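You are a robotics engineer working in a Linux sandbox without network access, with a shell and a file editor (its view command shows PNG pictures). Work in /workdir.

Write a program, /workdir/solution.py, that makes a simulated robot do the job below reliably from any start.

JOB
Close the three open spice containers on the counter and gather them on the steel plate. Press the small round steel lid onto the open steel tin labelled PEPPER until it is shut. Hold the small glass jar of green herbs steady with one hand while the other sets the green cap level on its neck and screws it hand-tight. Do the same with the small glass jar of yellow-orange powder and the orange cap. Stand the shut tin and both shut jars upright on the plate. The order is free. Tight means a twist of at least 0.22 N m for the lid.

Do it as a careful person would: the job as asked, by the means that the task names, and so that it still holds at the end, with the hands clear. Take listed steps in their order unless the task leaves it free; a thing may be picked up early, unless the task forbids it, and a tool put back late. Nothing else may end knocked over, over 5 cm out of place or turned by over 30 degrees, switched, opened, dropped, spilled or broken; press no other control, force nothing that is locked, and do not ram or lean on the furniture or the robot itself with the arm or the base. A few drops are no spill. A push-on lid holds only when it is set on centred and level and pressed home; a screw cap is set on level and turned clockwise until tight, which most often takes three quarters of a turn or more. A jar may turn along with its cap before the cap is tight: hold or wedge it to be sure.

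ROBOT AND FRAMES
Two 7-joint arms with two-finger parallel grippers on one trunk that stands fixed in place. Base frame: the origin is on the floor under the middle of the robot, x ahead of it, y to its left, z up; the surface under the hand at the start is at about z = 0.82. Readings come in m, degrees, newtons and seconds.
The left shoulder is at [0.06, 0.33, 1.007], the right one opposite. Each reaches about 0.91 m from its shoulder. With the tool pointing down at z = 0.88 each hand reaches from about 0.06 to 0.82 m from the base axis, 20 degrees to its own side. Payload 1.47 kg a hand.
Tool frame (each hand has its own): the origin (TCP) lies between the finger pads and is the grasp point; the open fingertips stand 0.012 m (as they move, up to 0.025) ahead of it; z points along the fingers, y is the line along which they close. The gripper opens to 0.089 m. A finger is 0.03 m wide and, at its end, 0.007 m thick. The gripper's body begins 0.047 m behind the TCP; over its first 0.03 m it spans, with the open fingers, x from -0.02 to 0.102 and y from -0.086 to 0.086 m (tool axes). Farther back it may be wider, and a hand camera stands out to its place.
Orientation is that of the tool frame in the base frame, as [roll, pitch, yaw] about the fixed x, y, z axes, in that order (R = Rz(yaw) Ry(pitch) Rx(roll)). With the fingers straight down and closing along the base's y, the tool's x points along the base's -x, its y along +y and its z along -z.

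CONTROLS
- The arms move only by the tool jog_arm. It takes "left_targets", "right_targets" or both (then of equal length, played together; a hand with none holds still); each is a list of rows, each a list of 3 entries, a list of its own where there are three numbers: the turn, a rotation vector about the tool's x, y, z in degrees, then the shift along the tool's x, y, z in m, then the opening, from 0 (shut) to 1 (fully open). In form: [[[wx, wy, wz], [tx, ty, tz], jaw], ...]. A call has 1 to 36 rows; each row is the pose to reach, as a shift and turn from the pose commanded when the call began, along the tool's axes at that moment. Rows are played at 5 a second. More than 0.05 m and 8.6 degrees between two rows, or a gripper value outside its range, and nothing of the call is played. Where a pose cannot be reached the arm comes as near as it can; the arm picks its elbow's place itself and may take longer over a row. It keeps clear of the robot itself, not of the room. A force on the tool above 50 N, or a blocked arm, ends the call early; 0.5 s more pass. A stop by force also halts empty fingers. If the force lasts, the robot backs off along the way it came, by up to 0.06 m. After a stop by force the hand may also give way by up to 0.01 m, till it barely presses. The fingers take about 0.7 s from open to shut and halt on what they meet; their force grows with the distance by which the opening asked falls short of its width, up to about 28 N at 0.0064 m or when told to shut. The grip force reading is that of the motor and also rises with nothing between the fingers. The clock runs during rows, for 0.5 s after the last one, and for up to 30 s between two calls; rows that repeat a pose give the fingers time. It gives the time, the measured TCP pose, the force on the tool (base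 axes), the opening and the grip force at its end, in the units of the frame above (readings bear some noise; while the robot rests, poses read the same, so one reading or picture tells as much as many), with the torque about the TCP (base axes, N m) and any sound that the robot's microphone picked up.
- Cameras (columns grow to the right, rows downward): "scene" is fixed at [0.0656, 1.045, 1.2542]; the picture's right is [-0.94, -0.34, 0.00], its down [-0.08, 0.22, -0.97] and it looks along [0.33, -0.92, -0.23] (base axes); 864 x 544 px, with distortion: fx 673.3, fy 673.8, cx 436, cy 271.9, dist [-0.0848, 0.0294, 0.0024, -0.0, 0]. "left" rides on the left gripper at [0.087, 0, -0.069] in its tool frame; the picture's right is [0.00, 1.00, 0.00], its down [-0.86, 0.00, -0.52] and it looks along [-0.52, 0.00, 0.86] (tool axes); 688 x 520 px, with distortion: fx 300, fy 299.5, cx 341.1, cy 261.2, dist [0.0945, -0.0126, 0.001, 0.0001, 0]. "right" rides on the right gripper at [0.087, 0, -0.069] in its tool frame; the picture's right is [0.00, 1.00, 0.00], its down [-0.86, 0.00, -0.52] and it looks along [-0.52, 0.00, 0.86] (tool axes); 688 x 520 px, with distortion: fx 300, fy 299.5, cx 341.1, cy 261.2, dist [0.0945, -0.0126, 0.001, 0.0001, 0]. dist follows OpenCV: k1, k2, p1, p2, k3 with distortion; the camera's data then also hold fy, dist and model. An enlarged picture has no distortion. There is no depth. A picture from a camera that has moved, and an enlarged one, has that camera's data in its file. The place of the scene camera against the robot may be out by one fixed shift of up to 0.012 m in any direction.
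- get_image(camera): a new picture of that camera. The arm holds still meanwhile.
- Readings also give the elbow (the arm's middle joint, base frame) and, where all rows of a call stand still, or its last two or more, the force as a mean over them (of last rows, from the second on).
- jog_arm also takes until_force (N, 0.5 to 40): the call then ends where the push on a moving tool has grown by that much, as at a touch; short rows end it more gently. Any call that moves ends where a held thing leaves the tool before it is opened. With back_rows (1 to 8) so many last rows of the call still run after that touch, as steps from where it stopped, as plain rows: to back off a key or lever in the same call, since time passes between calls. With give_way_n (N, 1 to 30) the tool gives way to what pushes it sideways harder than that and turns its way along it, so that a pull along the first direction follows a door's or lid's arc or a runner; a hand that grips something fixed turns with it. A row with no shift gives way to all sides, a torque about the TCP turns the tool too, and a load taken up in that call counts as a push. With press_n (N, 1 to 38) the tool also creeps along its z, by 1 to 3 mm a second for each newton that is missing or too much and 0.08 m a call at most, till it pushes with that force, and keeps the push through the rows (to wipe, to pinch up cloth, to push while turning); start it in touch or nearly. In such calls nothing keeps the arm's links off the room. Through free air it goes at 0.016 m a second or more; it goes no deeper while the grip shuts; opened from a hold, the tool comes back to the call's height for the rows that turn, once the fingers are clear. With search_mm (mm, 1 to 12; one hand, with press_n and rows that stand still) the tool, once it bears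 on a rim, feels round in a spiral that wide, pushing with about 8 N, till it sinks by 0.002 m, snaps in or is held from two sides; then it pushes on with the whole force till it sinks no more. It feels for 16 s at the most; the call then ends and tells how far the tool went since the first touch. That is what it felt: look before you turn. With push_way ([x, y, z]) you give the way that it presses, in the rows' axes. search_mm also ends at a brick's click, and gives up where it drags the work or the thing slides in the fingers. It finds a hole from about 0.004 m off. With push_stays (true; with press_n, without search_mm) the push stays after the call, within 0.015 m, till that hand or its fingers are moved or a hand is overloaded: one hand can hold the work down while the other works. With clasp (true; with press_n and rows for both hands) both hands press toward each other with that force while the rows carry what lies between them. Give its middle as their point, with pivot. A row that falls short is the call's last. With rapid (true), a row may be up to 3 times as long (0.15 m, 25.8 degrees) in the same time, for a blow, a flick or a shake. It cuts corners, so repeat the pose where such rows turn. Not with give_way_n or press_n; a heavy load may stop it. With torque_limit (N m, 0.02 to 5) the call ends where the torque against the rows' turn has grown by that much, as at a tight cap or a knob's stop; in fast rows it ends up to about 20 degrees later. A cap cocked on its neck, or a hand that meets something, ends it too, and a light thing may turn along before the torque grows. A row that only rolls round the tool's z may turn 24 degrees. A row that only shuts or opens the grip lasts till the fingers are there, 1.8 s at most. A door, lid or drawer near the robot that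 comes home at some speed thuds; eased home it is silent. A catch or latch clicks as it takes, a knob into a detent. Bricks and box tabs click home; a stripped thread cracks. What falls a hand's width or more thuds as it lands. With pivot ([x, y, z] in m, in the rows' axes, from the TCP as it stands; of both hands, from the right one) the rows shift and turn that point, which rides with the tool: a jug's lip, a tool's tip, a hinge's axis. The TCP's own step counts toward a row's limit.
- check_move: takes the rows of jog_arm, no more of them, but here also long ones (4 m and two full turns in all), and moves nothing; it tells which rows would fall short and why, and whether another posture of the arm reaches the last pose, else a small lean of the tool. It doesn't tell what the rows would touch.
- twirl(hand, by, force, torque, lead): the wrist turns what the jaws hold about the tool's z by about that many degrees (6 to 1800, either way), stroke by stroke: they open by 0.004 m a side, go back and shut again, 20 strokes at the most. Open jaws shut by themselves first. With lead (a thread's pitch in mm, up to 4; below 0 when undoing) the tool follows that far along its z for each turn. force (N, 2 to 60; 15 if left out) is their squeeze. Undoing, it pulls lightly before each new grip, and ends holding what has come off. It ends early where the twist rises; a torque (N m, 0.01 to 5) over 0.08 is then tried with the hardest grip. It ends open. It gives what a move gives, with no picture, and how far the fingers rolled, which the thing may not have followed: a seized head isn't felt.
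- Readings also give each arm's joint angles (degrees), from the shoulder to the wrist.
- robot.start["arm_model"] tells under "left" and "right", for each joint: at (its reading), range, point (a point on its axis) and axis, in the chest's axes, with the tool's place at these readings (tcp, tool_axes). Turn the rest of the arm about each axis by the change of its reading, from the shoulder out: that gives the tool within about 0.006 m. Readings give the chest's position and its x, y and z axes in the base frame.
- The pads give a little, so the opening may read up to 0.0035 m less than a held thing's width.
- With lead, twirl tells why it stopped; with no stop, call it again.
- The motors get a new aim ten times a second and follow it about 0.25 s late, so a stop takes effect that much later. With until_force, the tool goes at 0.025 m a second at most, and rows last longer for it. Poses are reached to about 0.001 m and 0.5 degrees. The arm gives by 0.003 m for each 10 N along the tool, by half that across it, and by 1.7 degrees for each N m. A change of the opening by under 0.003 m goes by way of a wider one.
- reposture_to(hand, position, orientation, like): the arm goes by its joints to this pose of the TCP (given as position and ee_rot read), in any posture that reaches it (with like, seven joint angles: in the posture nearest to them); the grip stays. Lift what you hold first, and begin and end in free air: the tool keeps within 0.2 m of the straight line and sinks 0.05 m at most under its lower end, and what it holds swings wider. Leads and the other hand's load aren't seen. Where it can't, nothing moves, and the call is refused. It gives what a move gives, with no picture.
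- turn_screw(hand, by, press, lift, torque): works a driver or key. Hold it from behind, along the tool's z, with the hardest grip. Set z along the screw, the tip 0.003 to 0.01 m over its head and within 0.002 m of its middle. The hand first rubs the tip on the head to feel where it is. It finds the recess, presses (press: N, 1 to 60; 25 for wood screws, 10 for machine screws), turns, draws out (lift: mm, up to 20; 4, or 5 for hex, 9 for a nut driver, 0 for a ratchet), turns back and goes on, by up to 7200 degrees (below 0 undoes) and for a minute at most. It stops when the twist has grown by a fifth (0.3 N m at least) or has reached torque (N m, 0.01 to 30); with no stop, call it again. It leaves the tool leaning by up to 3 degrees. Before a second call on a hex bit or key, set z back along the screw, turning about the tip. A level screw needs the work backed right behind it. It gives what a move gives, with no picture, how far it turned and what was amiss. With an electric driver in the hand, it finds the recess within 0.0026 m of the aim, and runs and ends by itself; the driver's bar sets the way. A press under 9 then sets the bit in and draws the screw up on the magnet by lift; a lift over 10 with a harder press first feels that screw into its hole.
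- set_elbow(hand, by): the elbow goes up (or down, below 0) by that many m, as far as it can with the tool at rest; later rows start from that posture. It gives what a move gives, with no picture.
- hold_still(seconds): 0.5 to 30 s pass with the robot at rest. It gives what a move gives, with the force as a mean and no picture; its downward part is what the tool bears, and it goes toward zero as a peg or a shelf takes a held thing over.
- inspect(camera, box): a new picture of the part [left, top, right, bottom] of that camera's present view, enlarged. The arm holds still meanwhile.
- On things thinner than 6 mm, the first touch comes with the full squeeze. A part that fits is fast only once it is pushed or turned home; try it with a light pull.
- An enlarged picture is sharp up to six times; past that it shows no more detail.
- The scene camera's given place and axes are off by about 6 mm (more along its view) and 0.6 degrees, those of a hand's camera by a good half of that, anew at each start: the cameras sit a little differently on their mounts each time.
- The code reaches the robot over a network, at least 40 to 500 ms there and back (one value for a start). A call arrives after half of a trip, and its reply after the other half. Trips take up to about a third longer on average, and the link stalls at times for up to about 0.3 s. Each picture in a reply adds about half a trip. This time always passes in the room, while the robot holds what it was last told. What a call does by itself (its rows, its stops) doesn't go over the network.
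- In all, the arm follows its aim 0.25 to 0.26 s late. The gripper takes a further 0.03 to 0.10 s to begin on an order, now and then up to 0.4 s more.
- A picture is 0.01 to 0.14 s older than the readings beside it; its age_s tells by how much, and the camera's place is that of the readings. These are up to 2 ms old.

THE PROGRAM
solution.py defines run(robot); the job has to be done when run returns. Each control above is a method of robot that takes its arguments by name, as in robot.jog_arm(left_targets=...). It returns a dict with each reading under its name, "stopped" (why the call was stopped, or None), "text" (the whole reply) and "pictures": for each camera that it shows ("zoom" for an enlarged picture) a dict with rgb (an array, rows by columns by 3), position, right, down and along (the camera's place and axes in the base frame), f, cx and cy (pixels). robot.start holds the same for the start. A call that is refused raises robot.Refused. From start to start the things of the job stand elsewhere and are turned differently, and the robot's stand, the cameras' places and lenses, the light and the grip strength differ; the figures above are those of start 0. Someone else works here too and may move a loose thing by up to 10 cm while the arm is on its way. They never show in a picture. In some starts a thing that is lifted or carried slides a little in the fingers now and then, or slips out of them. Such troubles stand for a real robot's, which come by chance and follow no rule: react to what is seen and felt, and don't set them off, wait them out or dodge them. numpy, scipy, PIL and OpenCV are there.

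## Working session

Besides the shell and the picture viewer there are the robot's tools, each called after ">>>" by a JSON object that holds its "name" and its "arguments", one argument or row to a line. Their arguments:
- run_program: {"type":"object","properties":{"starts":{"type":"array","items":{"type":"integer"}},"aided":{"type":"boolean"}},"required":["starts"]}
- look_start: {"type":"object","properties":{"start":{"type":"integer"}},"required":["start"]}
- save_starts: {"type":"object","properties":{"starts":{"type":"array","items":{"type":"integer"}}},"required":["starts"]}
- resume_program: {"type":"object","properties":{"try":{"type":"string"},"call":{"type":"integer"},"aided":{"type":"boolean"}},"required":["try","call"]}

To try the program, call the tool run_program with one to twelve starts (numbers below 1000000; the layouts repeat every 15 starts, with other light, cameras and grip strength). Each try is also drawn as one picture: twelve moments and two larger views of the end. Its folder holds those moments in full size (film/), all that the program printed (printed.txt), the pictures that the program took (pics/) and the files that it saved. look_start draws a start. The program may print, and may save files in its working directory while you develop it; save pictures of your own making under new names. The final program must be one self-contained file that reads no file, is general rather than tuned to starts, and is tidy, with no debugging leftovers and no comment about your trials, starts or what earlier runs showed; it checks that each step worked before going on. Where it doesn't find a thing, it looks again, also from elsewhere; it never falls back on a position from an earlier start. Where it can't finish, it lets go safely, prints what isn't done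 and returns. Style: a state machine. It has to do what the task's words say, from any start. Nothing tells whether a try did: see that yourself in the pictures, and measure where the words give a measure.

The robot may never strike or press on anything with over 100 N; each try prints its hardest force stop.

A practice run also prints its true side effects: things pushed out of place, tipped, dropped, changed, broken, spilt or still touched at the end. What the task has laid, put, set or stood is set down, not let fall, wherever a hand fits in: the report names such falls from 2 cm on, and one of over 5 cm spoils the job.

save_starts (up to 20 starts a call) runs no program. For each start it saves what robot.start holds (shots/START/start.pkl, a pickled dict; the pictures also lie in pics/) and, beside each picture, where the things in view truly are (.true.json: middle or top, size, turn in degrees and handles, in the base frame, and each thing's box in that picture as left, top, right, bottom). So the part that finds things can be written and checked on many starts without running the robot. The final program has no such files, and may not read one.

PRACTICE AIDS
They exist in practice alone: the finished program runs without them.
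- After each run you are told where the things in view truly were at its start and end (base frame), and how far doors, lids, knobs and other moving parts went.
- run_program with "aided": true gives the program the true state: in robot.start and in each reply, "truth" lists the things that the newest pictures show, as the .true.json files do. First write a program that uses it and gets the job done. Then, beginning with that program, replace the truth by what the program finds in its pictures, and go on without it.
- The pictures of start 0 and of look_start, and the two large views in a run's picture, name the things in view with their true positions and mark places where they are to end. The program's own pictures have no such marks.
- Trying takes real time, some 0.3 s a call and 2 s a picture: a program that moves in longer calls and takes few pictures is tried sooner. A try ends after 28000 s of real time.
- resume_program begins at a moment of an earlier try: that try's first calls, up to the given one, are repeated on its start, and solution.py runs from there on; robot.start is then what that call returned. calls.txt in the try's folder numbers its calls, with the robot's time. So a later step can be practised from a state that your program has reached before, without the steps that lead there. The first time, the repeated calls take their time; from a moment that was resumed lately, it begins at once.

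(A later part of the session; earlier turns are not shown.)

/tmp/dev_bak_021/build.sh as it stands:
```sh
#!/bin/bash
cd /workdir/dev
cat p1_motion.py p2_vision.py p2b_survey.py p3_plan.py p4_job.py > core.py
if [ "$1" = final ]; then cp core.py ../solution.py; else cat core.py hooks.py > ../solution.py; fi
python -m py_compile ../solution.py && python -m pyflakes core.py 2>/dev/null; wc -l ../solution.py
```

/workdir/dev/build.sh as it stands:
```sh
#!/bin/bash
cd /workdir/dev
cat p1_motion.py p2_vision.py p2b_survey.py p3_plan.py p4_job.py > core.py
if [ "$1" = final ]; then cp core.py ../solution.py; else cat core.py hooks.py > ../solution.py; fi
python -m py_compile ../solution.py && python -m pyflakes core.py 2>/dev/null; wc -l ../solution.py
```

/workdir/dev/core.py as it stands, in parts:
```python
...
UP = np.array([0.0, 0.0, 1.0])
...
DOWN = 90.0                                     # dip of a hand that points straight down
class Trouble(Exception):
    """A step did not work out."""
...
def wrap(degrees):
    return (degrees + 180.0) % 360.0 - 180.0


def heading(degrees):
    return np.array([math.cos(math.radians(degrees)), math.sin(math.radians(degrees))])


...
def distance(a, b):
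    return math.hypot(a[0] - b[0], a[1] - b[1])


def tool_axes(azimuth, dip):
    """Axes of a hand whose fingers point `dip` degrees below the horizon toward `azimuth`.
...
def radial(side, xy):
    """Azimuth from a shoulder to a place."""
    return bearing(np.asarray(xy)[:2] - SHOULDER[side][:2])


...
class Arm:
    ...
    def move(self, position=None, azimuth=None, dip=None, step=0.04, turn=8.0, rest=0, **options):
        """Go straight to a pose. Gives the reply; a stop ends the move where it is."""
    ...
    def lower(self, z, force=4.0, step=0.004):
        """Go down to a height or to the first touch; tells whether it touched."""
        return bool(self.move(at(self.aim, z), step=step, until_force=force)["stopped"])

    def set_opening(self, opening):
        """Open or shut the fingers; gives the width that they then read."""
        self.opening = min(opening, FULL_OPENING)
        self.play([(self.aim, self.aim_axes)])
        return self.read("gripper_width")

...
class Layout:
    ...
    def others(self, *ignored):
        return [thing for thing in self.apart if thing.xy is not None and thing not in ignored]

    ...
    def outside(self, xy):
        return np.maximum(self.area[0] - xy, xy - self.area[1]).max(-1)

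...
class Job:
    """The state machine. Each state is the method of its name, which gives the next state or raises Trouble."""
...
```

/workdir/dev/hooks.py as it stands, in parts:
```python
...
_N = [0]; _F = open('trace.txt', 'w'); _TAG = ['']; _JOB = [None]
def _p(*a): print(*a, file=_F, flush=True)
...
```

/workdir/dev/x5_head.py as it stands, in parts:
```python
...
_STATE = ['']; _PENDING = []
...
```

```bash
cd /workdir/dev; cat x5_head.py mkx5.py plans4.py tr.sh t_top.py; sed -n 314,322p p4_job.py
```

```text
# ---- fault injection (dev only)
MOST_TROUBLES = 10
def _slip(job, arm):
    w, o = arm.read('gripper_width'), arm.opening
    arm.opening = min(w + 0.008, FULL_OPENING); _play(arm, [(arm.aim, arm.aim_axes)])
    arm.opening = o; _play(arm, [(arm.aim, arm.aim_axes)])
    _p('  ** SLIP', arm.load.name, 'at', arm.position, 'w', w, '->', arm.read('gripper_width'), 'call', _N[0])
def _held(name): return lambda job, arm, to: arm.load is not None and arm.load.name == name and arm.opening == 0.0
def _foot(arm): return arm.load_place[2]
def low(name):
    return lambda job, arm, to: _held(name)(job, arm, to) and COUNTER + .008 < _foot(arm) < COUNTER + .05 and distance(to, arm.aim) > .015
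def high(name, d=.2):
    return lambda job, arm, to: _held(name)(job, arm, to) and _foot(arm) > job.container.top + .008 and distance(to, arm.aim) > .01 and distance(arm.aim, job.container.xy) < d
def over(name):
    return lambda job, arm, to: (_held(name)(job, arm, to) and distance(arm.load_place, job.container.xy) < .012
                                 and job.container.top < _foot(arm) < job.container.top + .022 and to[2] < arm.aim[2] - .005)
def waiting(name):
    return (lambda job, arm, to: _STATE[0] == 'hold' and arm.side == 'left' and arm.dip < 45 and _held(name)(job, job.arms['right'], to),
            lambda job, arm: _slip(job, job.arms['right']))
def rim(name, d):
    return lambda job, arm, to: (_held(name)(job, arm, to) and _foot(arm) > COUNTER + .03 and distance(to, arm.aim) > .005
                                 and distance(arm.load_place, job.layout['plate'].xy) < d)
def nudge(state, container, name, d, angle, loaded=None):
    def when(job, arm, to):
        if name == 'plate' and to is not None: return False
        return _STATE[0] == state and job.container is not None and job.container.name == container and (loaded is None or (arm.load is not None) == loaded)
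    def act(job, arm):
        t = job.layout[name]
        for a in range(angle, angle + 360, 30):
            xy = t.xy + d * heading(a)
            if name == 'plate' or (job.layout.is_free(t, xy, .01) and job.layout.outside(xy) < .02): break
        job.layout.place(t, xy, t.floor); _p('  ** NUDGE', name, 'believed at', xy.round(3), 'call', _N[0])
    return when, act
class shallow:
    def __init__(self, name, d): self.name, self.d = name, d
    def __call__(self, job, arm, to): return False
_pick, _transport = Job.pick, Job.transport; _SH = [None]
def _pick2(self, arm, thing):
    _pick(self, arm, thing)
    for fault in list(_PENDING):
        if isinstance(fault, shallow) and fault.name == thing.name and _STATE[0] in ('fetch', 'gather'):
            _PENDING.remove(fault); foot = arm.load_foot
            arm.set_opening(thing.opening); arm.go(arm.aim - fault.d * arm.aim_axes[:, 2], rest=1); w = arm.set_opening(0.0)
            _SH[0] = fault.d; _p('  ** SLIP (shallow grip)', thing.name, fault.d, w); break
def _transport2(self, arm, xy, azimuth):
    global HOP
    old, way = HOP, Layout.way
    if _SH[0]:
        d, _SH[0] = _SH[0], None
        def way2(s, *a):
            global HOP
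            legs = way(s, *a); HOP = (d + .006, d + .008); return [(p, l and max(l, d + .006)) for p, l in legs]
        Layout.way = way2
    try: _transport(self, arm, xy, azimuth)
    finally: HOP, Layout.way = old, way
Job.pick, Job.transport = _pick2, _transport2
_STATE = ['']; _PENDING = []
def _wrap_state2(name):
    f = getattr(Job, name)
    def g(self):
        _STATE[0] = name
        if name in ('sight', 'gauge', 'fetch', 'press'):
            for fault in list(_PENDING):
                if isinstance(fault, tuple) and fault[0](self, self.worker, self.worker.aim): _PENDING.remove(fault); fault[1](self, None)
        return f(self)
    setattr(Job, name, g)
for _s in State:
    if _s is not State.DONE: _wrap_state2(_s.name.lower())
_lap = Job.look_at_plate
def _lap2(self):
    _lap(self)
    for fault in list(_PENDING):
        if isinstance(fault, tuple) and fault[0](self, self.arms['left'], None): _PENDING.remove(fault); fault[1](self, None)
Job.look_at_plate = _lap2
_play = Arm.play
def _play2(self, poses, **options):
    for fault in list(_PENDING):
        when, act = fault if isinstance(fault, tuple) else (fault, _slip)
        if _STATE[0] != 'recover' and when(_JOB[0], self, poses[-1][0]):
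            _PENDING.remove(fault); act(_JOB[0], self); break
    return _play(self, poses, **options)
Arm.play = _play2
def _main(job):
    key = min(_KEYS, key=lambda s: np.linalg.norm(np.array(_KEYS[s]) - job.link.readings['left_position']))
    _PENDING.extend(_PLANS[key]); _p('PLAN', key)
    job.run(); _p('UNUSED', len(_PENDING))
import pickle, sys
keys = {s: list(pickle.load(open(f'/workdir/shots/{s}/start.pkl', 'rb'))['left_position']) for s in range(100, 120)}
open('/workdir/solution.py', 'a').write(open('/workdir/dev/x5_head.py').read() + f'_KEYS = {keys}\n' + open(sys.argv[1]).read())
_PLANS = {
 100: [shallow('tin', .020), shallow('green jar', .016), shallow('orange jar', .018)],
 102: [shallow('tin', .023), shallow('green jar', .020), rim('orange jar', .10)],
 103: [rim('tin', .125), rim('green jar', .14), shallow('orange jar', .024)],
 104: [rim('tin', .15), rim('green jar', .125), rim('orange jar', .07)],
 105: [shallow('tin', .016), shallow('green cap', .011), rim('green jar', .11), nudge('gather', 'orange jar', 'plate', .05, 90)],
 106: [nudge('gather', 'tin', 'plate', .04, 200), shallow('green jar', .022), rim('orange jar', .125)],
 107: [shallow('lid', .009), rim('tin', .09), rim('green jar', .09), rim('orange jar', .14)],
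 117: [shallow('green jar', .017), shallow('orange cap', .012)],
}
_KEYS = {s: _KEYS[s] for s in _PLANS}
#!/bin/bash
# compact trace: tr.sh run start [from-regex] [lines]
f=/workdir/runs/$1_start$2/trace.txt
awk -v p="${3:-.}" '$0~p{f=1} f' $f | grep -v '^CALIBRATE\|^CHOOSE\|^$\|^\[' | sed -e "s/'//g" -e 's/stopped in row [0-9]* ([a-z]* hand): //' -e 's/the force on the tool changed.*got/touch/' -e 's/0\.\([0-9]\)/.\1/g' -e 's/green/g/g; s/orange/o/g' | head -${4:-60} | cut -c1-${5:-190}
from core import *
from logs import *
import time
for p,n,name in (('033_start104',323,'green jar'),('033_start106',517,'orange jar'),('033_start107',601,'orange jar')):
    L=load(p); E=[e for e in L if e['n']>n and e['key']!='zoom' and e['tag']=='survey'][:8]
    t=[t for e in E for t in e['truth'] if t['name']=='spice jar' and t['tilt']>45][0]; c=np.array(t['centre'][:2])
    def V(e,K=WideView):
        axes=Rotation.from_euler('xyz',e['readings'][e['side']+'_ee_rot'],degrees=True).as_matrix(); return K(pic(e),axes@e['mount'])
    views=[V(e) for e in E]; print(p,t['centre'],t['yaw'])
    for k in (2,4,8):
        for h in (.012,.086):
            print('  ',k,h,*[f'{s:.2f}/{distance(xy,c)*1000:.0f}@{bearing(xy-c):.0f}' for s,xy in candidates(views[:k],COVERS[name],COUNTER+h)[:3]])
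    for e in E[:2]+[e for e in L if e['n']==n]:
        t0=time.time(); xy,az,s=fit_toppled(V(e,View),name,at(c+(.02,-.02),COUNTER)); print('   fit',e['key'],((xy-c)*1000).round(),az,round(s,2),round(time.time()-t0,1))
                twists.append(self.twist() - idle)
                tight = (min(twists[-2:]) > TIGHT
                         or (len(twists) > 6 and min(np.median(twists[-6:]), *twists[-2:]) > TIGHT_ENOUGH))
            if tight and fresh:
                arm.move(azimuth=first + 4.0)
                jar.cover, arm.load = None, cap
                raise Trouble(f"the {cap.name} binds at once, as if it sat askew")
        jar.shut = True
        arm.set_opening(jar.opening)
```

```bash
cd /workdir/dev; cat > plans5.py <<'EOF'
class topple:
    def __init__(self, name, fall): self.name, self.fall = name, fall
    def __call__(self, job, arm, to): return False
_pick3 = Job.pick
def _pick4(self, arm, thing):
    _pick3(self, arm, thing)
    for fault in list(_PENDING):
        if isinstance(fault, topple) and fault.name == thing.name and _STATE[0] == 'gather':
            _PENDING.remove(fault)
            foot = arm.load_place
            def room(fall):
                return min(distance(foot[:2] + d * heading(fall), o.xy) - o.radius for d in (.03, .06, .09, .12) for o in self.layout.others(thing))
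            for fall in sorted(range(fault.fall - 180, fault.fall + 180, 15), key=lambda a: abs(a - fault.fall)):
                az, dip = min(((fall, 120.0), (fall + 180, 60.0)), key=lambda o: abs(wrap(o[0] - radial(arm.side, foot))))
                if room(fall) > .04 and self.layout.outside(foot[:2] + .1 * heading(fall)) < .04: break
            _p('  ** TOPPLE', thing.name, 'toward', fall, 'az', az, 'dip', dip, 'call', _N[0])
            arm.move(arm.aim + .014 * UP, step=.01)
            arm.move(foot + .014 * UP - tool_axes(az, DOWN) @ arm.load_foot, az, DOWN)
            arm.move(foot + .016 * UP - tool_axes(az, dip) @ arm.load_foot, az, dip)
            arm.lower(arm.aim[2] - .012, force=2.5)
            arm.set_opening(.07); arm.move(rest=4); arm.move(arm.aim + .06 * UP)
            arm.move(foot + .05 * UP - tool_axes(az, DOWN) @ arm.load_foot, az, DOWN); arm.set_opening(0.0)
            raise Trouble('injected topple')
Job.pick = _pick4
G, O = 'green jar', 'orange jar'
_PLANS = {
 100: [topple(G, 0), topple(G, 120)],
 101: [topple(O, 90), topple(O, 200)],
 102: [topple(G, 180), topple(G, -60)],
 103: [topple(O, -90), topple(O, 45)],
 104: [topple(O, 150), topple(O, -20)],
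 105: [topple(G, -130), topple(G, 70)],
}
_KEYS = {s: _KEYS[s] for s in _PLANS}
_main0 = _main
def _main(job):
    key = min(_KEYS, key=lambda s: np.linalg.norm(np.array(_KEYS[s]) - job.link.readings['left_position']))
    for c in job.containers:
        if c.name != _PLANS[key][0].name: c.setbacks = 99
    _main0(job)
EOF
./build.sh; python mkx5.py plans5.py; python -m py_compile ../solution.py; awk 'length>126' core.py | cut -c1-60
```

```text
1647 ../solution.py
        return np.concatenate([sides, [[(along, across, 0.03
                beneath = [other.name for other in found if 
        rolls = range(-140, 141, 10) if thing.lying is None 
```

>>> {"name": "run_program", "arguments": {
  "starts": [100,101,102,103,104,105],
  "aided": true
}}

```text
start 100: the program ran to its end; ended at 503 s after 323 calls; force stops 0; side effects: none; picture: runs/034_start100/film.png
truly, at the start (base frame, m): pepper tin middle [0.511, 0.119, 0.857], turned 79.0 degrees; steel dinner plate middle [0.69, 0.09, 0.83], turned -90.0 degrees; spice jar middle [0.541, -0.068, 0.87], turned 32.0 degrees; spice jar middle [0.444, -0.314, 0.87], turned -70.0 degrees; lid middle [0.55, 0.03, 0.829], turned -90.0 degrees; pepper tin lid middle [0.5, 0.27, 0.827], turned -90.0 degrees; lid middle [0.58, -0.17, 0.829], turned -90.0 degrees
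truly, at the end (base frame, m): pepper tin middle [0.607, 0.243, 0.857], turned 95.0 degrees; steel dinner plate middle [0.69, 0.09, 0.83], turned -90.0 degrees; spice jar middle [0.727, 0.057, 0.874], turned 107.0 degrees; spice jar middle [0.444, -0.314, 0.87], turned -70.0 degrees; ginger root middle [0.51, -0.54, 0.834], turned -10.0 degrees; onion middle [0.58, -0.48, 0.859], turned -90.0 degrees; pepper tin lid middle [0.5, 0.27, 0.827], turned -90.0 degrees
truly, parts that move: right burner knob turns from 0 (shut) to 180 (open) degrees: 0 at the start, 0 to 0 on the way, 0 at the end; lighter button slides from 0 (shut) to 14 (open) mm: -0 at the start, -0 to -0 on the way, -0 at the end; left burner knob turns from 0 (shut) to 180 (open) degrees: 0 at the start, 0 to 0 on the way, 0 at the end; left store cupboard door turns from 0 (shut) to 108 (open) degrees: 0 at the start, 0 to 0 on the way, 0 at the end; right store cupboard door turns from 0 (shut) to 108 (open) degrees: 0 at the start, 0 to 0 on the way, 0 at the end
GATHER: injected topple
GATHER: the green jar is not where it was seen
GATHER: injected topple
Not done: the tin is not shut.
Not done: the tin is not on the plate.
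Not done: the orange jar is not shut.
Not done: the orange jar is not on the plate.
troubles 3

start 101: the program ran to its end; ended at 698 s after 388 calls; force stops 0; side effects: spice jar tipped; picture: runs/034_start101/film.png
truly, at the start (base frame, m): pepper tin middle [0.475, -0.13, 0.857], turned -151.0 degrees; steel dinner plate middle [0.69, 0.04, 0.83], turned -90.0 degrees; spice jar middle [0.413, 0.065, 0.87], turned -9.0 degrees; spice jar middle [0.514, -0.391, 0.87], turned -147.0 degrees; pepper tin lid middle [0.5, 0.22, 0.827], turned -90.0 degrees; lid middle [0.55, -0.02, 0.829], turned -90.0 degrees; lid middle [0.58, -0.22, 0.829], turned -90.0 degrees
truly, at the end (base frame, m): pepper tin middle [0.475, -0.13, 0.857], turned -151.0 degrees; steel dinner plate middle [0.69, 0.04, 0.83], turned -90.0 degrees; spice jar middle [0.413, 0.065, 0.87], turned -9.0 degrees; spice jar middle [0.42, 0.202, 0.842], turned 15.0 degrees; ginger root middle [0.51, -0.59, 0.834], turned -10.0 degrees; onion middle [0.58, -0.53, 0.859], turned -90.0 degrees; lid middle [0.408, 0.245, 0.842], turned 15.0 degrees; garlic bulb middle [0.61, -0.6, 0.846], turned -50.0 degrees; pepper tin lid middle [0.5, 0.22, 0.827], turned -90.0 degrees
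truly, parts that move: right burner knob turns from 0 (shut) to 180 (open) degrees: 0 at the start, 0 to 0 on the way, 0 at the end; lighter button slides from 0 (shut) to 14 (open) mm: -0 at the start, -0 to -0 on the way, -0 at the end; kitchen scale tare button slides from 0 (shut) to 2 (open) mm: -0 at the start, -0 to -0 on the way, -0 at the end; left store cupboard door turns from 0 (shut) to 108 (open) degrees: 0 at the start, 0 to 0 on the way, 0 at the end
GATHER: injected topple
GATHER: the orange jar is not where it was seen
TURN_OVER: there is no room to turn the orange jar over
TURN_OVER: there is no room to turn the orange jar over
TURN_OVER: there is no room to turn the orange jar over
GATHER: the orange jar is not where it was seen
TURN_OVER: there is no room to turn the orange jar over
TURN_OVER: there is no room to turn the orange jar over
TURN_OVER: there is no room to turn the orange jar over
TURN_OVER: there is no room to turn the orange jar over
TURN_OVER: there is no room to turn the orange jar over
Not done: the tin is not shut.
Not done: the tin is not on the plate.
Not done: the green jar is not shut.
Not done: the green jar is not on the plate.
Not done: the orange jar is not on the plate.
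troubles 11

start 102: the program ran to its end; ended at 265 s after 173 calls; force stops 0; side effects: none; picture: runs/034_start102/film.png
truly, at the start (base frame, m): pepper tin middle [0.423, 0.089, 0.857], turned -114.0 degrees; steel dinner plate middle [0.64, 0.04, 0.83], turned -90.0 degrees; spice jar middle [0.554, -0.145, 0.87], turned -97.0 degrees; spice jar middle [0.422, -0.174, 0.87], turned 155.0 degrees; pepper tin lid middle [0.45, 0.22, 0.827], turned -90.0 degrees; lid middle [0.5, -0.02, 0.829], turned -90.0 degrees; lid middle [0.53, -0.22, 0.829], turned -90.0 degrees
truly, at the end (base frame, m): pepper tin middle [0.423, 0.089, 0.857], turned -114.0 degrees; steel dinner plate middle [0.64, 0.04, 0.83], turned -90.0 degrees; spice jar middle [0.554, -0.145, 0.87], turned -97.0 degrees; spice jar middle [0.422, -0.174, 0.87], turned 155.0 degrees; onion middle [0.53, -0.53, 0.859], turned -90.0 degrees; ginger root middle [0.46, -0.59, 0.834], turned -10.0 degrees; pepper tin lid middle [0.45, 0.22, 0.827], turned -90.0 degrees
truly, parts that move: right burner knob turns from 0 (shut) to 180 (open) degrees: 0 at the start, 0 to 0 on the way, 0 at the end; lighter button slides from 0 (shut) to 14 (open) mm: -0 at the start, -0 to -0 on the way, -0 at the end; left burner knob turns from 0 (shut) to 180 (open) degrees: 0 at the start, 0 to 0 on the way, 0 at the end
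MAKE_ROOM: there is no room to work on the green jar
MAKE_ROOM: there is no room to work on the green jar
MAKE_ROOM: there is no room to work on the green jar
MAKE_ROOM: there is no room to work on the green jar
MAKE_ROOM: there is no room to work on the green jar
MAKE_ROOM: there is no room to work on the green jar
MAKE_ROOM: there is no room to work on the green jar
MAKE_ROOM: there is no room to work on the green jar
MAKE_ROOM: there is no room to work on the green jar
MAKE_ROOM: there is no room to work on the green jar
MAKE_ROOM: there is no room to work on the green jar
Not done: the tin is not shut.
Not done: the tin is not on the plate.
Not done: the green jar is not shut.
Not done: the green jar is not on the plate.
Not done: the orange jar is not shut.
Not done: the orange jar is not on the plate.
troubles 11

start 103: the program ran to its end; ended at 681 s after 439 calls; force stops 0; side effects: none; picture: runs/034_start103/film.png
truly, at the start (base frame, m): pepper tin middle [0.582, 0.083, 0.857], turned -34.0 degrees; steel dinner plate middle [0.638, 0.274, 0.83], turned 1.0 degrees; spice jar middle [0.379, 0.101, 0.87], turned 21.0 degrees; spice jar middle [0.353, -0.188, 0.87], turned -176.0 degrees; lid middle [0.53, -0.12, 0.829], turned -90.0 degrees; pepper tin lid middle [0.45, 0.32, 0.827], turned -90.0 degrees; lid middle [0.5, 0.08, 0.829], turned -90.0 degrees
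truly, at the end (base frame, m): pepper tin middle [0.582, 0.083, 0.857], turned -34.0 degrees; steel dinner plate middle [0.638, 0.274, 0.83], turned 1.0 degrees; spice jar middle [0.489, 0.154, 0.87], turned 34.0 degrees; spice jar middle [0.675, 0.241, 0.874], turned 112.0 degrees; ginger root middle [0.46, -0.49, 0.834], turned -10.0 degrees; onion middle [0.53, -0.43, 0.859], turned -90.0 degrees; garlic bulb middle [0.56, -0.5, 0.846], turned -50.0 degrees; pepper tin lid middle [0.45, 0.32, 0.827], turned -90.0 degrees; kitchen scale tare button middle [0.644, -0.625, 0.839], slid to -0.0 (shut 0.0, open 0.002); dish cloth middle [0.501, -0.771, 0.821], its own corners [[0.325, -0.635, 0.821], [0.365, -0.936, 0.821], [0.667, -0.902, 0.821], [0.627, -0.602, 0.821]], 100% lying open
truly, parts that move: right burner knob turns from 0 (shut) to 180 (open) degrees: 0 at the start, 0 to 0 on the way, 0 at the end; kitchen scale tare button slides from 0 (shut) to 2 (open) mm: -0 at the start, -0 to -0 on the way, -0 at the end; lighter button slides from 0 (shut) to 14 (open) mm: -0 at the start, -0 to -0 on the way, -0 at the end; left burner knob turns from 0 (shut) to 180 (open) degrees: 0 at the start, 0 to 0 on the way, 0 at the end
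GATHER: injected topple
GATHER: the orange jar is not where it was seen
GATHER: injected topple
GATHER: the orange jar is not where it was seen
Not done: the tin is not shut.
Not done: the tin is not on the plate.
Not done: the green jar is not shut.
Not done: the green jar is not on the plate.
troubles 4

start 104: the program ran to its end; ended at 507 s after 358 calls; force stops 0; side effects: spice jar tipped; picture: runs/034_start104/film.png
truly, at the start (base frame, m): pepper tin middle [0.559, 0.31, 0.857], turned -81.0 degrees; steel dinner plate middle [0.64, 0.14, 0.83], turned -90.0 degrees; spice jar middle [0.433, 0.01, 0.87], turned -103.0 degrees; spice jar middle [0.43, -0.139, 0.87], turned -36.0 degrees; pepper tin lid middle [0.45, 0.32, 0.827], turned -90.0 degrees; lid middle [0.5, 0.08, 0.829], turned -90.0 degrees; lid middle [0.53, -0.12, 0.829], turned -90.0 degrees; right burner knob middle [0.766, 0.159, 0.873], turned to 0.0 degrees (shut 0.0, open 180.0); onion middle [0.53, -0.43, 0.859], turned -90.0 degrees
truly, at the end (base frame, m): pepper tin middle [0.559, 0.31, 0.857], turned -81.0 degrees; steel dinner plate middle [0.64, 0.14, 0.83], turned -90.0 degrees; spice jar middle [0.548, 0.002, 0.87], turned -106.0 degrees; spice jar middle [0.404, -0.079, 0.842], turned -162.0 degrees; ginger root middle [0.46, -0.49, 0.834], turned -10.0 degrees; onion middle [0.53, -0.43, 0.859], turned -90.0 degrees; garlic bulb middle [0.56, -0.5, 0.846], turned -50.0 degrees; pepper tin lid middle [0.45, 0.32, 0.827], turned -90.0 degrees; kitchen scale tare button middle [0.644, -0.625, 0.839], slid to -0.0 (shut 0.0, open 0.002); dish cloth middle [0.501, -0.771, 0.821], its own corners [[0.325, -0.635, 0.821], [0.365, -0.936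, 0.821], [0.667, -0.902, 0.821], [0.627, -0.602, 0.821]], 100% lying open
truly, parts that move: right burner knob turns from 0 (shut) to 180 (open) degrees: 0 at the start, 0 to 0 on the way, 0 at the end; kitchen scale tare button slides from 0 (shut) to 2 (open) mm: -0 at the start, -0 to -0 on the way, -0 at the end; lighter button slides from 0 (shut) to 14 (open) mm: -0 at the start, -0 to -0 on the way, -0 at the end; left burner knob turns from 0 (shut) to 180 (open) degrees: 0 at the start, 0 to 0 on the way, 0 at the end; right store cupboard door turns from 0 (shut) to 108 (open) degrees: 0 at the start, 0 to 0 on the way, 0 at the end
GATHER: injected topple
GATHER: the orange jar is not where it was seen
TURN_OVER: there is no room to turn the orange jar over
TURN_OVER: there is no room to turn the orange jar over
TURN_OVER: there is no room to turn the orange jar over
TURN_OVER: there is no room to turn the orange jar over
TURN_OVER: there is no room to turn the orange jar over
TURN_OVER: there is no room to turn the orange jar over
TURN_OVER: there is no room to turn the orange jar over
TURN_OVER: there is no room to turn the orange jar over
TURN_OVER: there is no room to turn the orange jar over
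Not done: the tin is not shut.
Not done: the tin is not on the plate.
Not done: the green jar is not shut.
Not done: the green jar is not on the plate.
Not done: the orange jar is not on the plate.
troubles 11

start 105: the program ran to its end; ended at 573 s after 372 calls; force stops 0; side effects: none; picture: runs/034_start105/film.png
truly, at the start (base frame, m): pepper tin middle [0.429, 0.116, 0.857], turned 174.0 degrees; steel dinner plate middle [0.692, 0.041, 0.83], turned -3.0 degrees; spice jar middle [0.434, -0.005, 0.87], turned 179.0 degrees; spice jar middle [0.443, -0.289, 0.87], turned -103.0 degrees; pepper tin lid middle [0.5, 0.27, 0.827], turned -90.0 degrees; lid middle [0.55, 0.03, 0.829], turned -90.0 degrees; lid middle [0.58, -0.17, 0.829], turned -90.0 degrees
truly, at the end (base frame, m): pepper tin middle [0.549, 0.147, 0.857], turned -162.0 degrees; steel dinner plate middle [0.692, 0.041, 0.83], turned -3.0 degrees; spice jar middle [0.73, 0.011, 0.874], turned 117.0 degrees; spice jar middle [0.443, -0.289, 0.87], turned -103.0 degrees; ginger root middle [0.51, -0.54, 0.834], turned -10.0 degrees; onion middle [0.58, -0.48, 0.859], turned -90.0 degrees; pepper tin lid middle [0.5, 0.27, 0.827], turned -90.0 degrees
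truly, parts that move: right burner knob turns from 0 (shut) to 180 (open) degrees: 0 at the start, 0 to 0 on the way, 0 at the end; lighter button slides from 0 (shut) to 14 (open) mm: -0 at the start, -0 to -0 on the way, -0 at the end; left store cupboard door turns from 0 (shut) to 108 (open) degrees: 0 at the start, 0 to 0 on the way, 0 at the end; right store cupboard door turns from 0 (shut) to 108 (open) degrees: 0 at the start, 0 to 0 on the way, 0 at the end; gas cock turns from 0 (shut) to 90 (open) degrees: 90 at the start, 90 to 90 on the way, 90 at the end
MAKE_ROOM: the left hand falls short of its goal
GATHER: injected topple
GATHER: injected topple
GATHER: the green jar is not where it was seen
Not done: the tin is not shut.
Not done: the tin is not on the plate.
Not done: the orange jar is not shut.
Not done: the orange jar is not on the plate.
troubles 4
```

```bash
cd /workdir/dev; for s in 100 101 104; do echo == $s; ./tr.sh 034 $s 'TOPPLE' 42 200; done
```

```text
== 100
  ** TOPPLE g jar toward 0 az 0 dip 12.0 call 142
     call 146 l [.5817, -.0681, .8874] F [1.0, .0, .7] w .0421 touch 
  TROUBLE injected topple call 151 {left: ([.5396, -.0686, .9278], .0), right: ([.3599, -.4999, 1.15], .089)}
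RECOVER call 151 t 24.0 g jar
SURVEY call 158 t 25.0 g jar
   identify {plate: [.689, .091], g jar: [.53, -.068], o jar: [.448, -.302], tin: [.605, .241], lid: [.499, .269], o cap: [.577, -.171]} False
   identify {plate: [.688, .091], g jar: [.53, -.068], o jar: [.445, -.316], tin: [.605, .243], lid: [.499, .269], o cap: [.577, -.171]} False
   identify {plate: [.688, .09], g jar: [.53, -.068], o jar: [.445, -.316], tin: [.605, .242], lid: [.499, .269], o cap: [.578, -.171]} False
   identify {plate: [.688, .09], g jar: [.53, -.068], o jar: [.444, -.313], tin: [.605, .242], lid: [.499, .269], o cap: [.578, -.171]} False
GATHER call 182 t 288.0 g jar
   measure call 186 l plate/plate xy [.689  .0895] moved 1.3 rise 1.3 shown 1.00  ERR [-1.  -.5] z .83 tilt 0 yaw -9.0
   measure call 191 l g jar/g cap xy [ .542  -.0563] moved 16.8 rise 2.2 shown .07 REJECTED  ERR [-58.   15.7] z .842 tilt 90 yaw 88.0
  TROUBLE the g jar is not where it was seen call 191 {left: ([.4517, -.001, 1.028], .0607), right: ([.3596, -.4999, 1.1503], .089)}
RECOVER call 191 t 31.1 g jar
SURVEY call 197 t 317.0 g jar
   identify {plate: [.689, .09], g jar: [.642, -.076, TOPPLED], o jar: [.446, -.305], tin: [.605, .241], lid: [.498, .269], o cap: [.578, -.171]} True
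FIND_TOPPLED call 203 t 321.8 g jar
   measure call 209 r g jar/g cap xy [ .6002 -.07  ] moved 42.4 rise .0 shown .73 [-4, True] ERR [.2 2. ] z .842 tilt 90 yaw 88.0
   measure call 211 r g jar/g cap xy [ .5972 -.073 ] moved 4.2 rise .0 shown .79 [-4, True] ERR [-2.8 -1. ] z .842 tilt 90 yaw 88.0
TURN_OVER call 211 t 333.8 g jar
   measure call 214 r g jar/g cap xy [ .5972 -.073 ] moved .0 rise .0 shown .78 [0, True] ERR [-2.8 -1. ] z .842 tilt 90 yaw 88.0
   way g jar r dip 90 az 0>30 lifts 0 0 (.0s)
     call 224 r [.5071, -.0759, .846] F [-.2, .6, .0] w .0411 touch 
     call 232 r [.4976, -.0825, .8857] F [-.5, .2, .5] w .0417 touch 
SURVEY call 237 t 379.9 g jar
   identify {plate: [.689, .09], g jar: [.505, -.079], o jar: [.448, -.305], tin: [.605, .242], lid: [.498, .268], o cap: [.578, -.171]} True
GATHER call 244 t 388.1 g jar
   measure call 248 l plate/plate xy [.6892 .0892] moved 1.0 rise 1.6 shown 1.00  ERR [-.8 -.8] z .83 tilt 0 yaw -9.0
   measure call 251 l g jar/g cap xy [ .5081 -.0763] moved 3.9 rise -8.1 shown 1.00  ERR [-.9 -.3] z .87 tilt 0 yaw 105.0
  ** TOPPLE g jar toward 120 az 300 dip 6.0 call 259
  TROUBLE injected topple call 268 {left: ([.5198, -.0983, .9377], .0316), right: ([.3599, -.5, 1.1499], .0889)}
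RECOVER call 268 t 425.3 g jar
     call 272 l [.5198, -.0987, .9377] F [.3, -1.0, .3] w .0316 touch 
SURVEY call 277 t 435.7 g jar
   identify {plate: [.689, .09], g jar: [.504, -.078], o jar: [.446, -.309], tin: [.605, .243], lid: [.5, .269], o cap: [.579, -.171]} True
GATHER call 283 t 44.5 g jar
   measure call 287 l plate/plate xy [.6889 .0895] moved .7 rise 1.3 shown 1.00  ERR [-1.1 -.5] z .83 tilt 0 yaw -9.0
   measure call 290 l g jar/g cap xy [ .5057 -.0761] moved 3.2 rise -7.6 shown 1.00  ERR [-.3 -.1] z .87 tilt 0 yaw 87.0
   way g jar l dip 68 az -43>-22 lifts 0 0 39 39 39 39 (.0s)
   place check plate 2/.50 155/.25 81/.24
     call 308 l [.7261, .0572, .8976] F [-.5, -.3, .1] w .0423 touch 
SURVEY call 310 t 485.4 g jar
== 101
  ** TOPPLE o jar toward 105 az 105 dip 12.0 call 172
     call 176 r [.4204, .1942, .8825] F [-.6, .6, -.6] w .0429 touch 
  TROUBLE injected topple call 181 {left: ([.36, .5001, 1.15], .0885), right: ([.4269, .1628, .895], .0)}
RECOVER call 181 t 354.8 o jar
SURVEY call 188 t 366.9 o jar
   identify {plate: [.688, .042], g jar: [.412, .064], o jar: [.428, .226], tin: [.474, -.129], lid: [.5, .222], g cap: [.549, -.02]} True
GATHER call 194 t 374.4 o jar
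   measure call 198 l plate/plate xy [.6897 .0404] moved 2.3 rise 1.8 shown .99  ERR [-.3  .4] z .83 tilt 0 yaw -9.0
   measure call 205 r o jar/o cap xy [.4084 .2169] moved 22.3 rise 1.5 shown .37 REJECTED  ERR [-11.6  14.9] z .842 tilt 90 yaw 15.0
  TROUBLE the o jar is not where it was seen call 205 {left: ([.3599, .5, 1.1498], .0885), right: ([.3717, .1405, 1.0271], .0608)}
RECOVER call 205 t 396.0 o jar
SURVEY call 211 t 407.2 o jar
   identify {plate: [.689, .041], g jar: [.412, .064], o jar: [.405, .252, TOPPLED], tin: [.474, -.129], lid: [.499, .221], g cap: [.549, -.02]} True
FIND_TOPPLED call 217 t 414.6 o jar
   measure call 221 l o jar/o cap xy [.42   .2008] moved 53.2 rise .0 shown .56 [104, True] ERR [ 0.  -1.2] z .842 tilt 90 yaw 15.0
   measure call 223 l o jar/o cap xy [.42   .2038] moved 3.0 rise .0 shown .69 [104, True] ERR [0.  1.8] z .842 tilt 90 yaw 15.0
TURN_OVER call 223 t 426.6 o jar
  TROUBLE there is no room to turn the o jar over call 223 {left: ([.3641, .2132, .998], .0885), right: ([.3597, -.4999, 1.1505], .0888)}
RECOVER call 223 t 426.6 o jar
SURVEY call 230 t 436.8 o jar
   identify {plate: [.688, .042], g jar: [.418, .069], o jar: [.406, .252, TOPPLED], tin: [.475, -.129], lid: [.5, .221], g cap: [.549, -.02]} True
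FIND_TOPPLED call 236 t 444.3 o jar
   measure call 240 l o jar/o cap xy [.4211 .2005] moved 53.2 rise .0 shown .60 [104, True] ERR [ 1.1 -1.5] z .842 tilt 90 yaw 15.0
   measure call 242 l o jar/o cap xy [.4211 .2035] moved 3.0 rise .0 shown .74 [104, True] ERR [1.1 1.5] z .842 tilt 90 yaw 15.0
TURN_OVER call 242 t 456.4 o jar
  TROUBLE there is no room to turn the o jar over call 242 {left: ([.367, .213, .9974], .0885), right: ([.3596, -.5004, 1.1499], .0888)}
RECOVER call 242 t 456.4 o jar
SURVEY call 249 t 467.0 o jar
   identify {plate: [.688, .041], g jar: [.416, .06], o jar: [.406, .25, TOPPLED], tin: [.474, -.129], lid: [.499, .221], g cap: [.55, -.021]} True
FIND_TOPPLED call 255 t 474.7 o jar
   measure call 259 l o jar/o cap xy [.4206 .2023] moved 5.3 rise .0 shown .52 [104, True] ERR [.6 .3] z .842 tilt 90 yaw 15.0
   measure call 263 l o jar/o cap xy [.4176 .2023] moved 3.0 rise .0 shown .73 [104, True] ERR [-2.4  .3] z .842 tilt 90 yaw 15.0
TURN_OVER call 263 t 489.5 o jar
  TROUBLE there is no room to turn the o jar over call 263 {left: ([.364, .2161, .9979], .0885), right: ([.36, -.4998, 1.1497], .0888)}
RECOVER call 263 t 489.5 o jar
SURVEY call 270 t 499.5 o jar
   identify {plate: [.689, .042], g jar: [.413, .064], o jar: [.428, .226], tin: [.474, -.129], lid: [.5, .222], g cap: [.55, -.02]} True
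GATHER call 276 t 506.8 o jar
   measure call 282 l plate/plate xy [.6898 .0406] moved 1.4 rise 1.4 shown 1.00  ERR [-.2  .6] z .83 tilt 0 yaw -9.0
   measure call 287 r o jar/o cap xy [.4081 .2166] moved 22.7 rise 13.9 shown .35 REJECTED  ERR [-11.9  14.6] z .842 tilt 90 yaw 15.0
  TROUBLE the o jar is not where it was seen call 287 {left: ([.3596, .5, 1.1502], .0885), right: ([.3719, .1409, 1.0275], .0604)}
RECOVER call 287 t 531.4 o jar
== 104
  ** TOPPLE o jar toward 105 az 285 dip 6.0 call 139
     call 143 l [.4234, -.1056, .8912] F [.8, -.2, .0] w .0428 touch 
  TROUBLE injected topple call 148 {left: ([.4324, -.14, .9419], .0001), right: ([.3601, -.4999, 1.15], .0888)}
RECOVER call 148 t 236.8 o jar
SURVEY call 155 t 245.2 o jar
   identify {plate: [.639, .139], g jar: [.548, .011], o jar: [.432, -.139], tin: [.56, .308], lid: [.452, .32], g cap: [.5, .081]} False
   identify {plate: [.639, .139], g jar: [.546, .009], o jar: [.415, -.093], tin: [.558, .309], lid: [.451, .32], g cap: [.498, .079]} True
GATHER call 167 t 259.9 o jar
   measure call 171 l plate/plate xy [.6397 .1396] moved .3 rise 1.6 shown .98  ERR [-.3 -.4] z .83 tilt 0 yaw -9.0
   measure call 175 l o jar/o cap xy [ .4155 -.0856] moved 7.9 rise -4.8 shown .37 REJECTED  ERR [11.5 -6.6] z .842 tilt 90 yaw -162.0
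  TROUBLE the o jar is not where it was seen call 175 {left: ([.3792, -.0486, 1.057], .0609), right: ([.3599, -.4999, 1.1498], .0888)}
RECOVER call 175 t 275.2 o jar
SURVEY call 181 t 282.6 o jar
   identify {plate: [.639, .139], g jar: [.547, .011], o jar: [.42, -.116, TOPPLED], tin: [.56, .308], lid: [.451, .32], g cap: [.499, .081]} True
FIND_TOPPLED call 187 t 288.9 o jar
   measure call 191 r o jar/o cap xy [ .405  -.0774] moved 41.8 rise .0 shown .69 [108, True] ERR [1.  1.6] z .842 tilt 90 yaw -162.0
   measure call 193 r o jar/o cap xy [ .405  -.0774] moved .0 rise .0 shown .74 [108, True] ERR [1.  1.6] z .842 tilt 90 yaw -162.0
TURN_OVER call 193 t 298.9 o jar
  TROUBLE there is no room to turn the o jar over call 193 {left: ([.3597, .5002, 1.1497], .089), right: ([.3555, -.1065, .9976], .0888)}
RECOVER call 193 t 298.9 o jar
SURVEY call 200 t 306.8 o jar
   identify {plate: [.64, .139], g jar: [.546, .007], o jar: [.42, -.116, TOPPLED], tin: [.56, .308], lid: [.452, .32], g cap: [.5, .081]} True
FIND_TOPPLED call 206 t 311.9 o jar
   measure call 210 r o jar/o cap xy [ .402  -.0774] moved 43.0 rise .0 shown .72 [108, True] ERR [-2.   1.6] z .842 tilt 90 yaw -162.0
   measure call 212 r o jar/o cap xy [ .405  -.0774] moved 3.0 rise .0 shown .71 [108, True] ERR [1.  1.6] z .842 tilt 90 yaw -162.0
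TURN_OVER call 212 t 323.0 o jar
  TROUBLE there is no room to turn the o jar over call 212 {left: ([.36, .5005, 1.1494], .089), right: ([.3544, -.1065, .9965], .0888)}
RECOVER call 212 t 323.0 o jar
SURVEY call 219 t 33.7 o jar
   identify {plate: [.64, .139], g jar: [.545, .007], o jar: [.424, -.115, TOPPLED], tin: [.56, .308], lid: [.452, .32], g cap: [.5, .081]} True
FIND_TOPPLED call 225 t 335.6 o jar
   measure call 229 r o jar/o cap xy [ .4059 -.0756] moved 43.0 rise .0 shown .65 [112, True] ERR [1.9 3.4] z .842 tilt 90 yaw -162.0
   measure call 231 r o jar/o cap xy [ .4059 -.0786] moved 3.0 rise .0 shown .77 [108, True] ERR [1.9 .4] z .842 tilt 90 yaw -162.0
TURN_OVER call 231 t 346.5 o jar
  TROUBLE there is no room to turn the o jar over call 231 {left: ([.36, .4998, 1.15], .089), right: ([.3567, -.1036, .9983], .0888)}
RECOVER call 231 t 346.5 o jar
SURVEY call 238 t 354.3 o jar
   identify {plate: [.641, .139], g jar: [.546, -.004], o jar: [.395, -.036, TOPPLED], tin: [.56, .308], lid: [.451, .32], g cap: [.501, .079]} True
FIND_TOPPLED call 244 t 359.0 o jar
   measure call 248 r o jar/o cap xy [ .4043 -.0807] moved 45.9 rise .0 shown .58 [108, True] ERR [ .3 -1.7] z .842 tilt 90 yaw -162.0
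   measure call 250 r o jar/o cap xy [ .4043 -.0777] moved 3.0 rise .0 shown .63 [108, True] ERR [.3 1.3] z .842 tilt 90 yaw -162.0
TURN_OVER call 250 t 37.3 o jar
```

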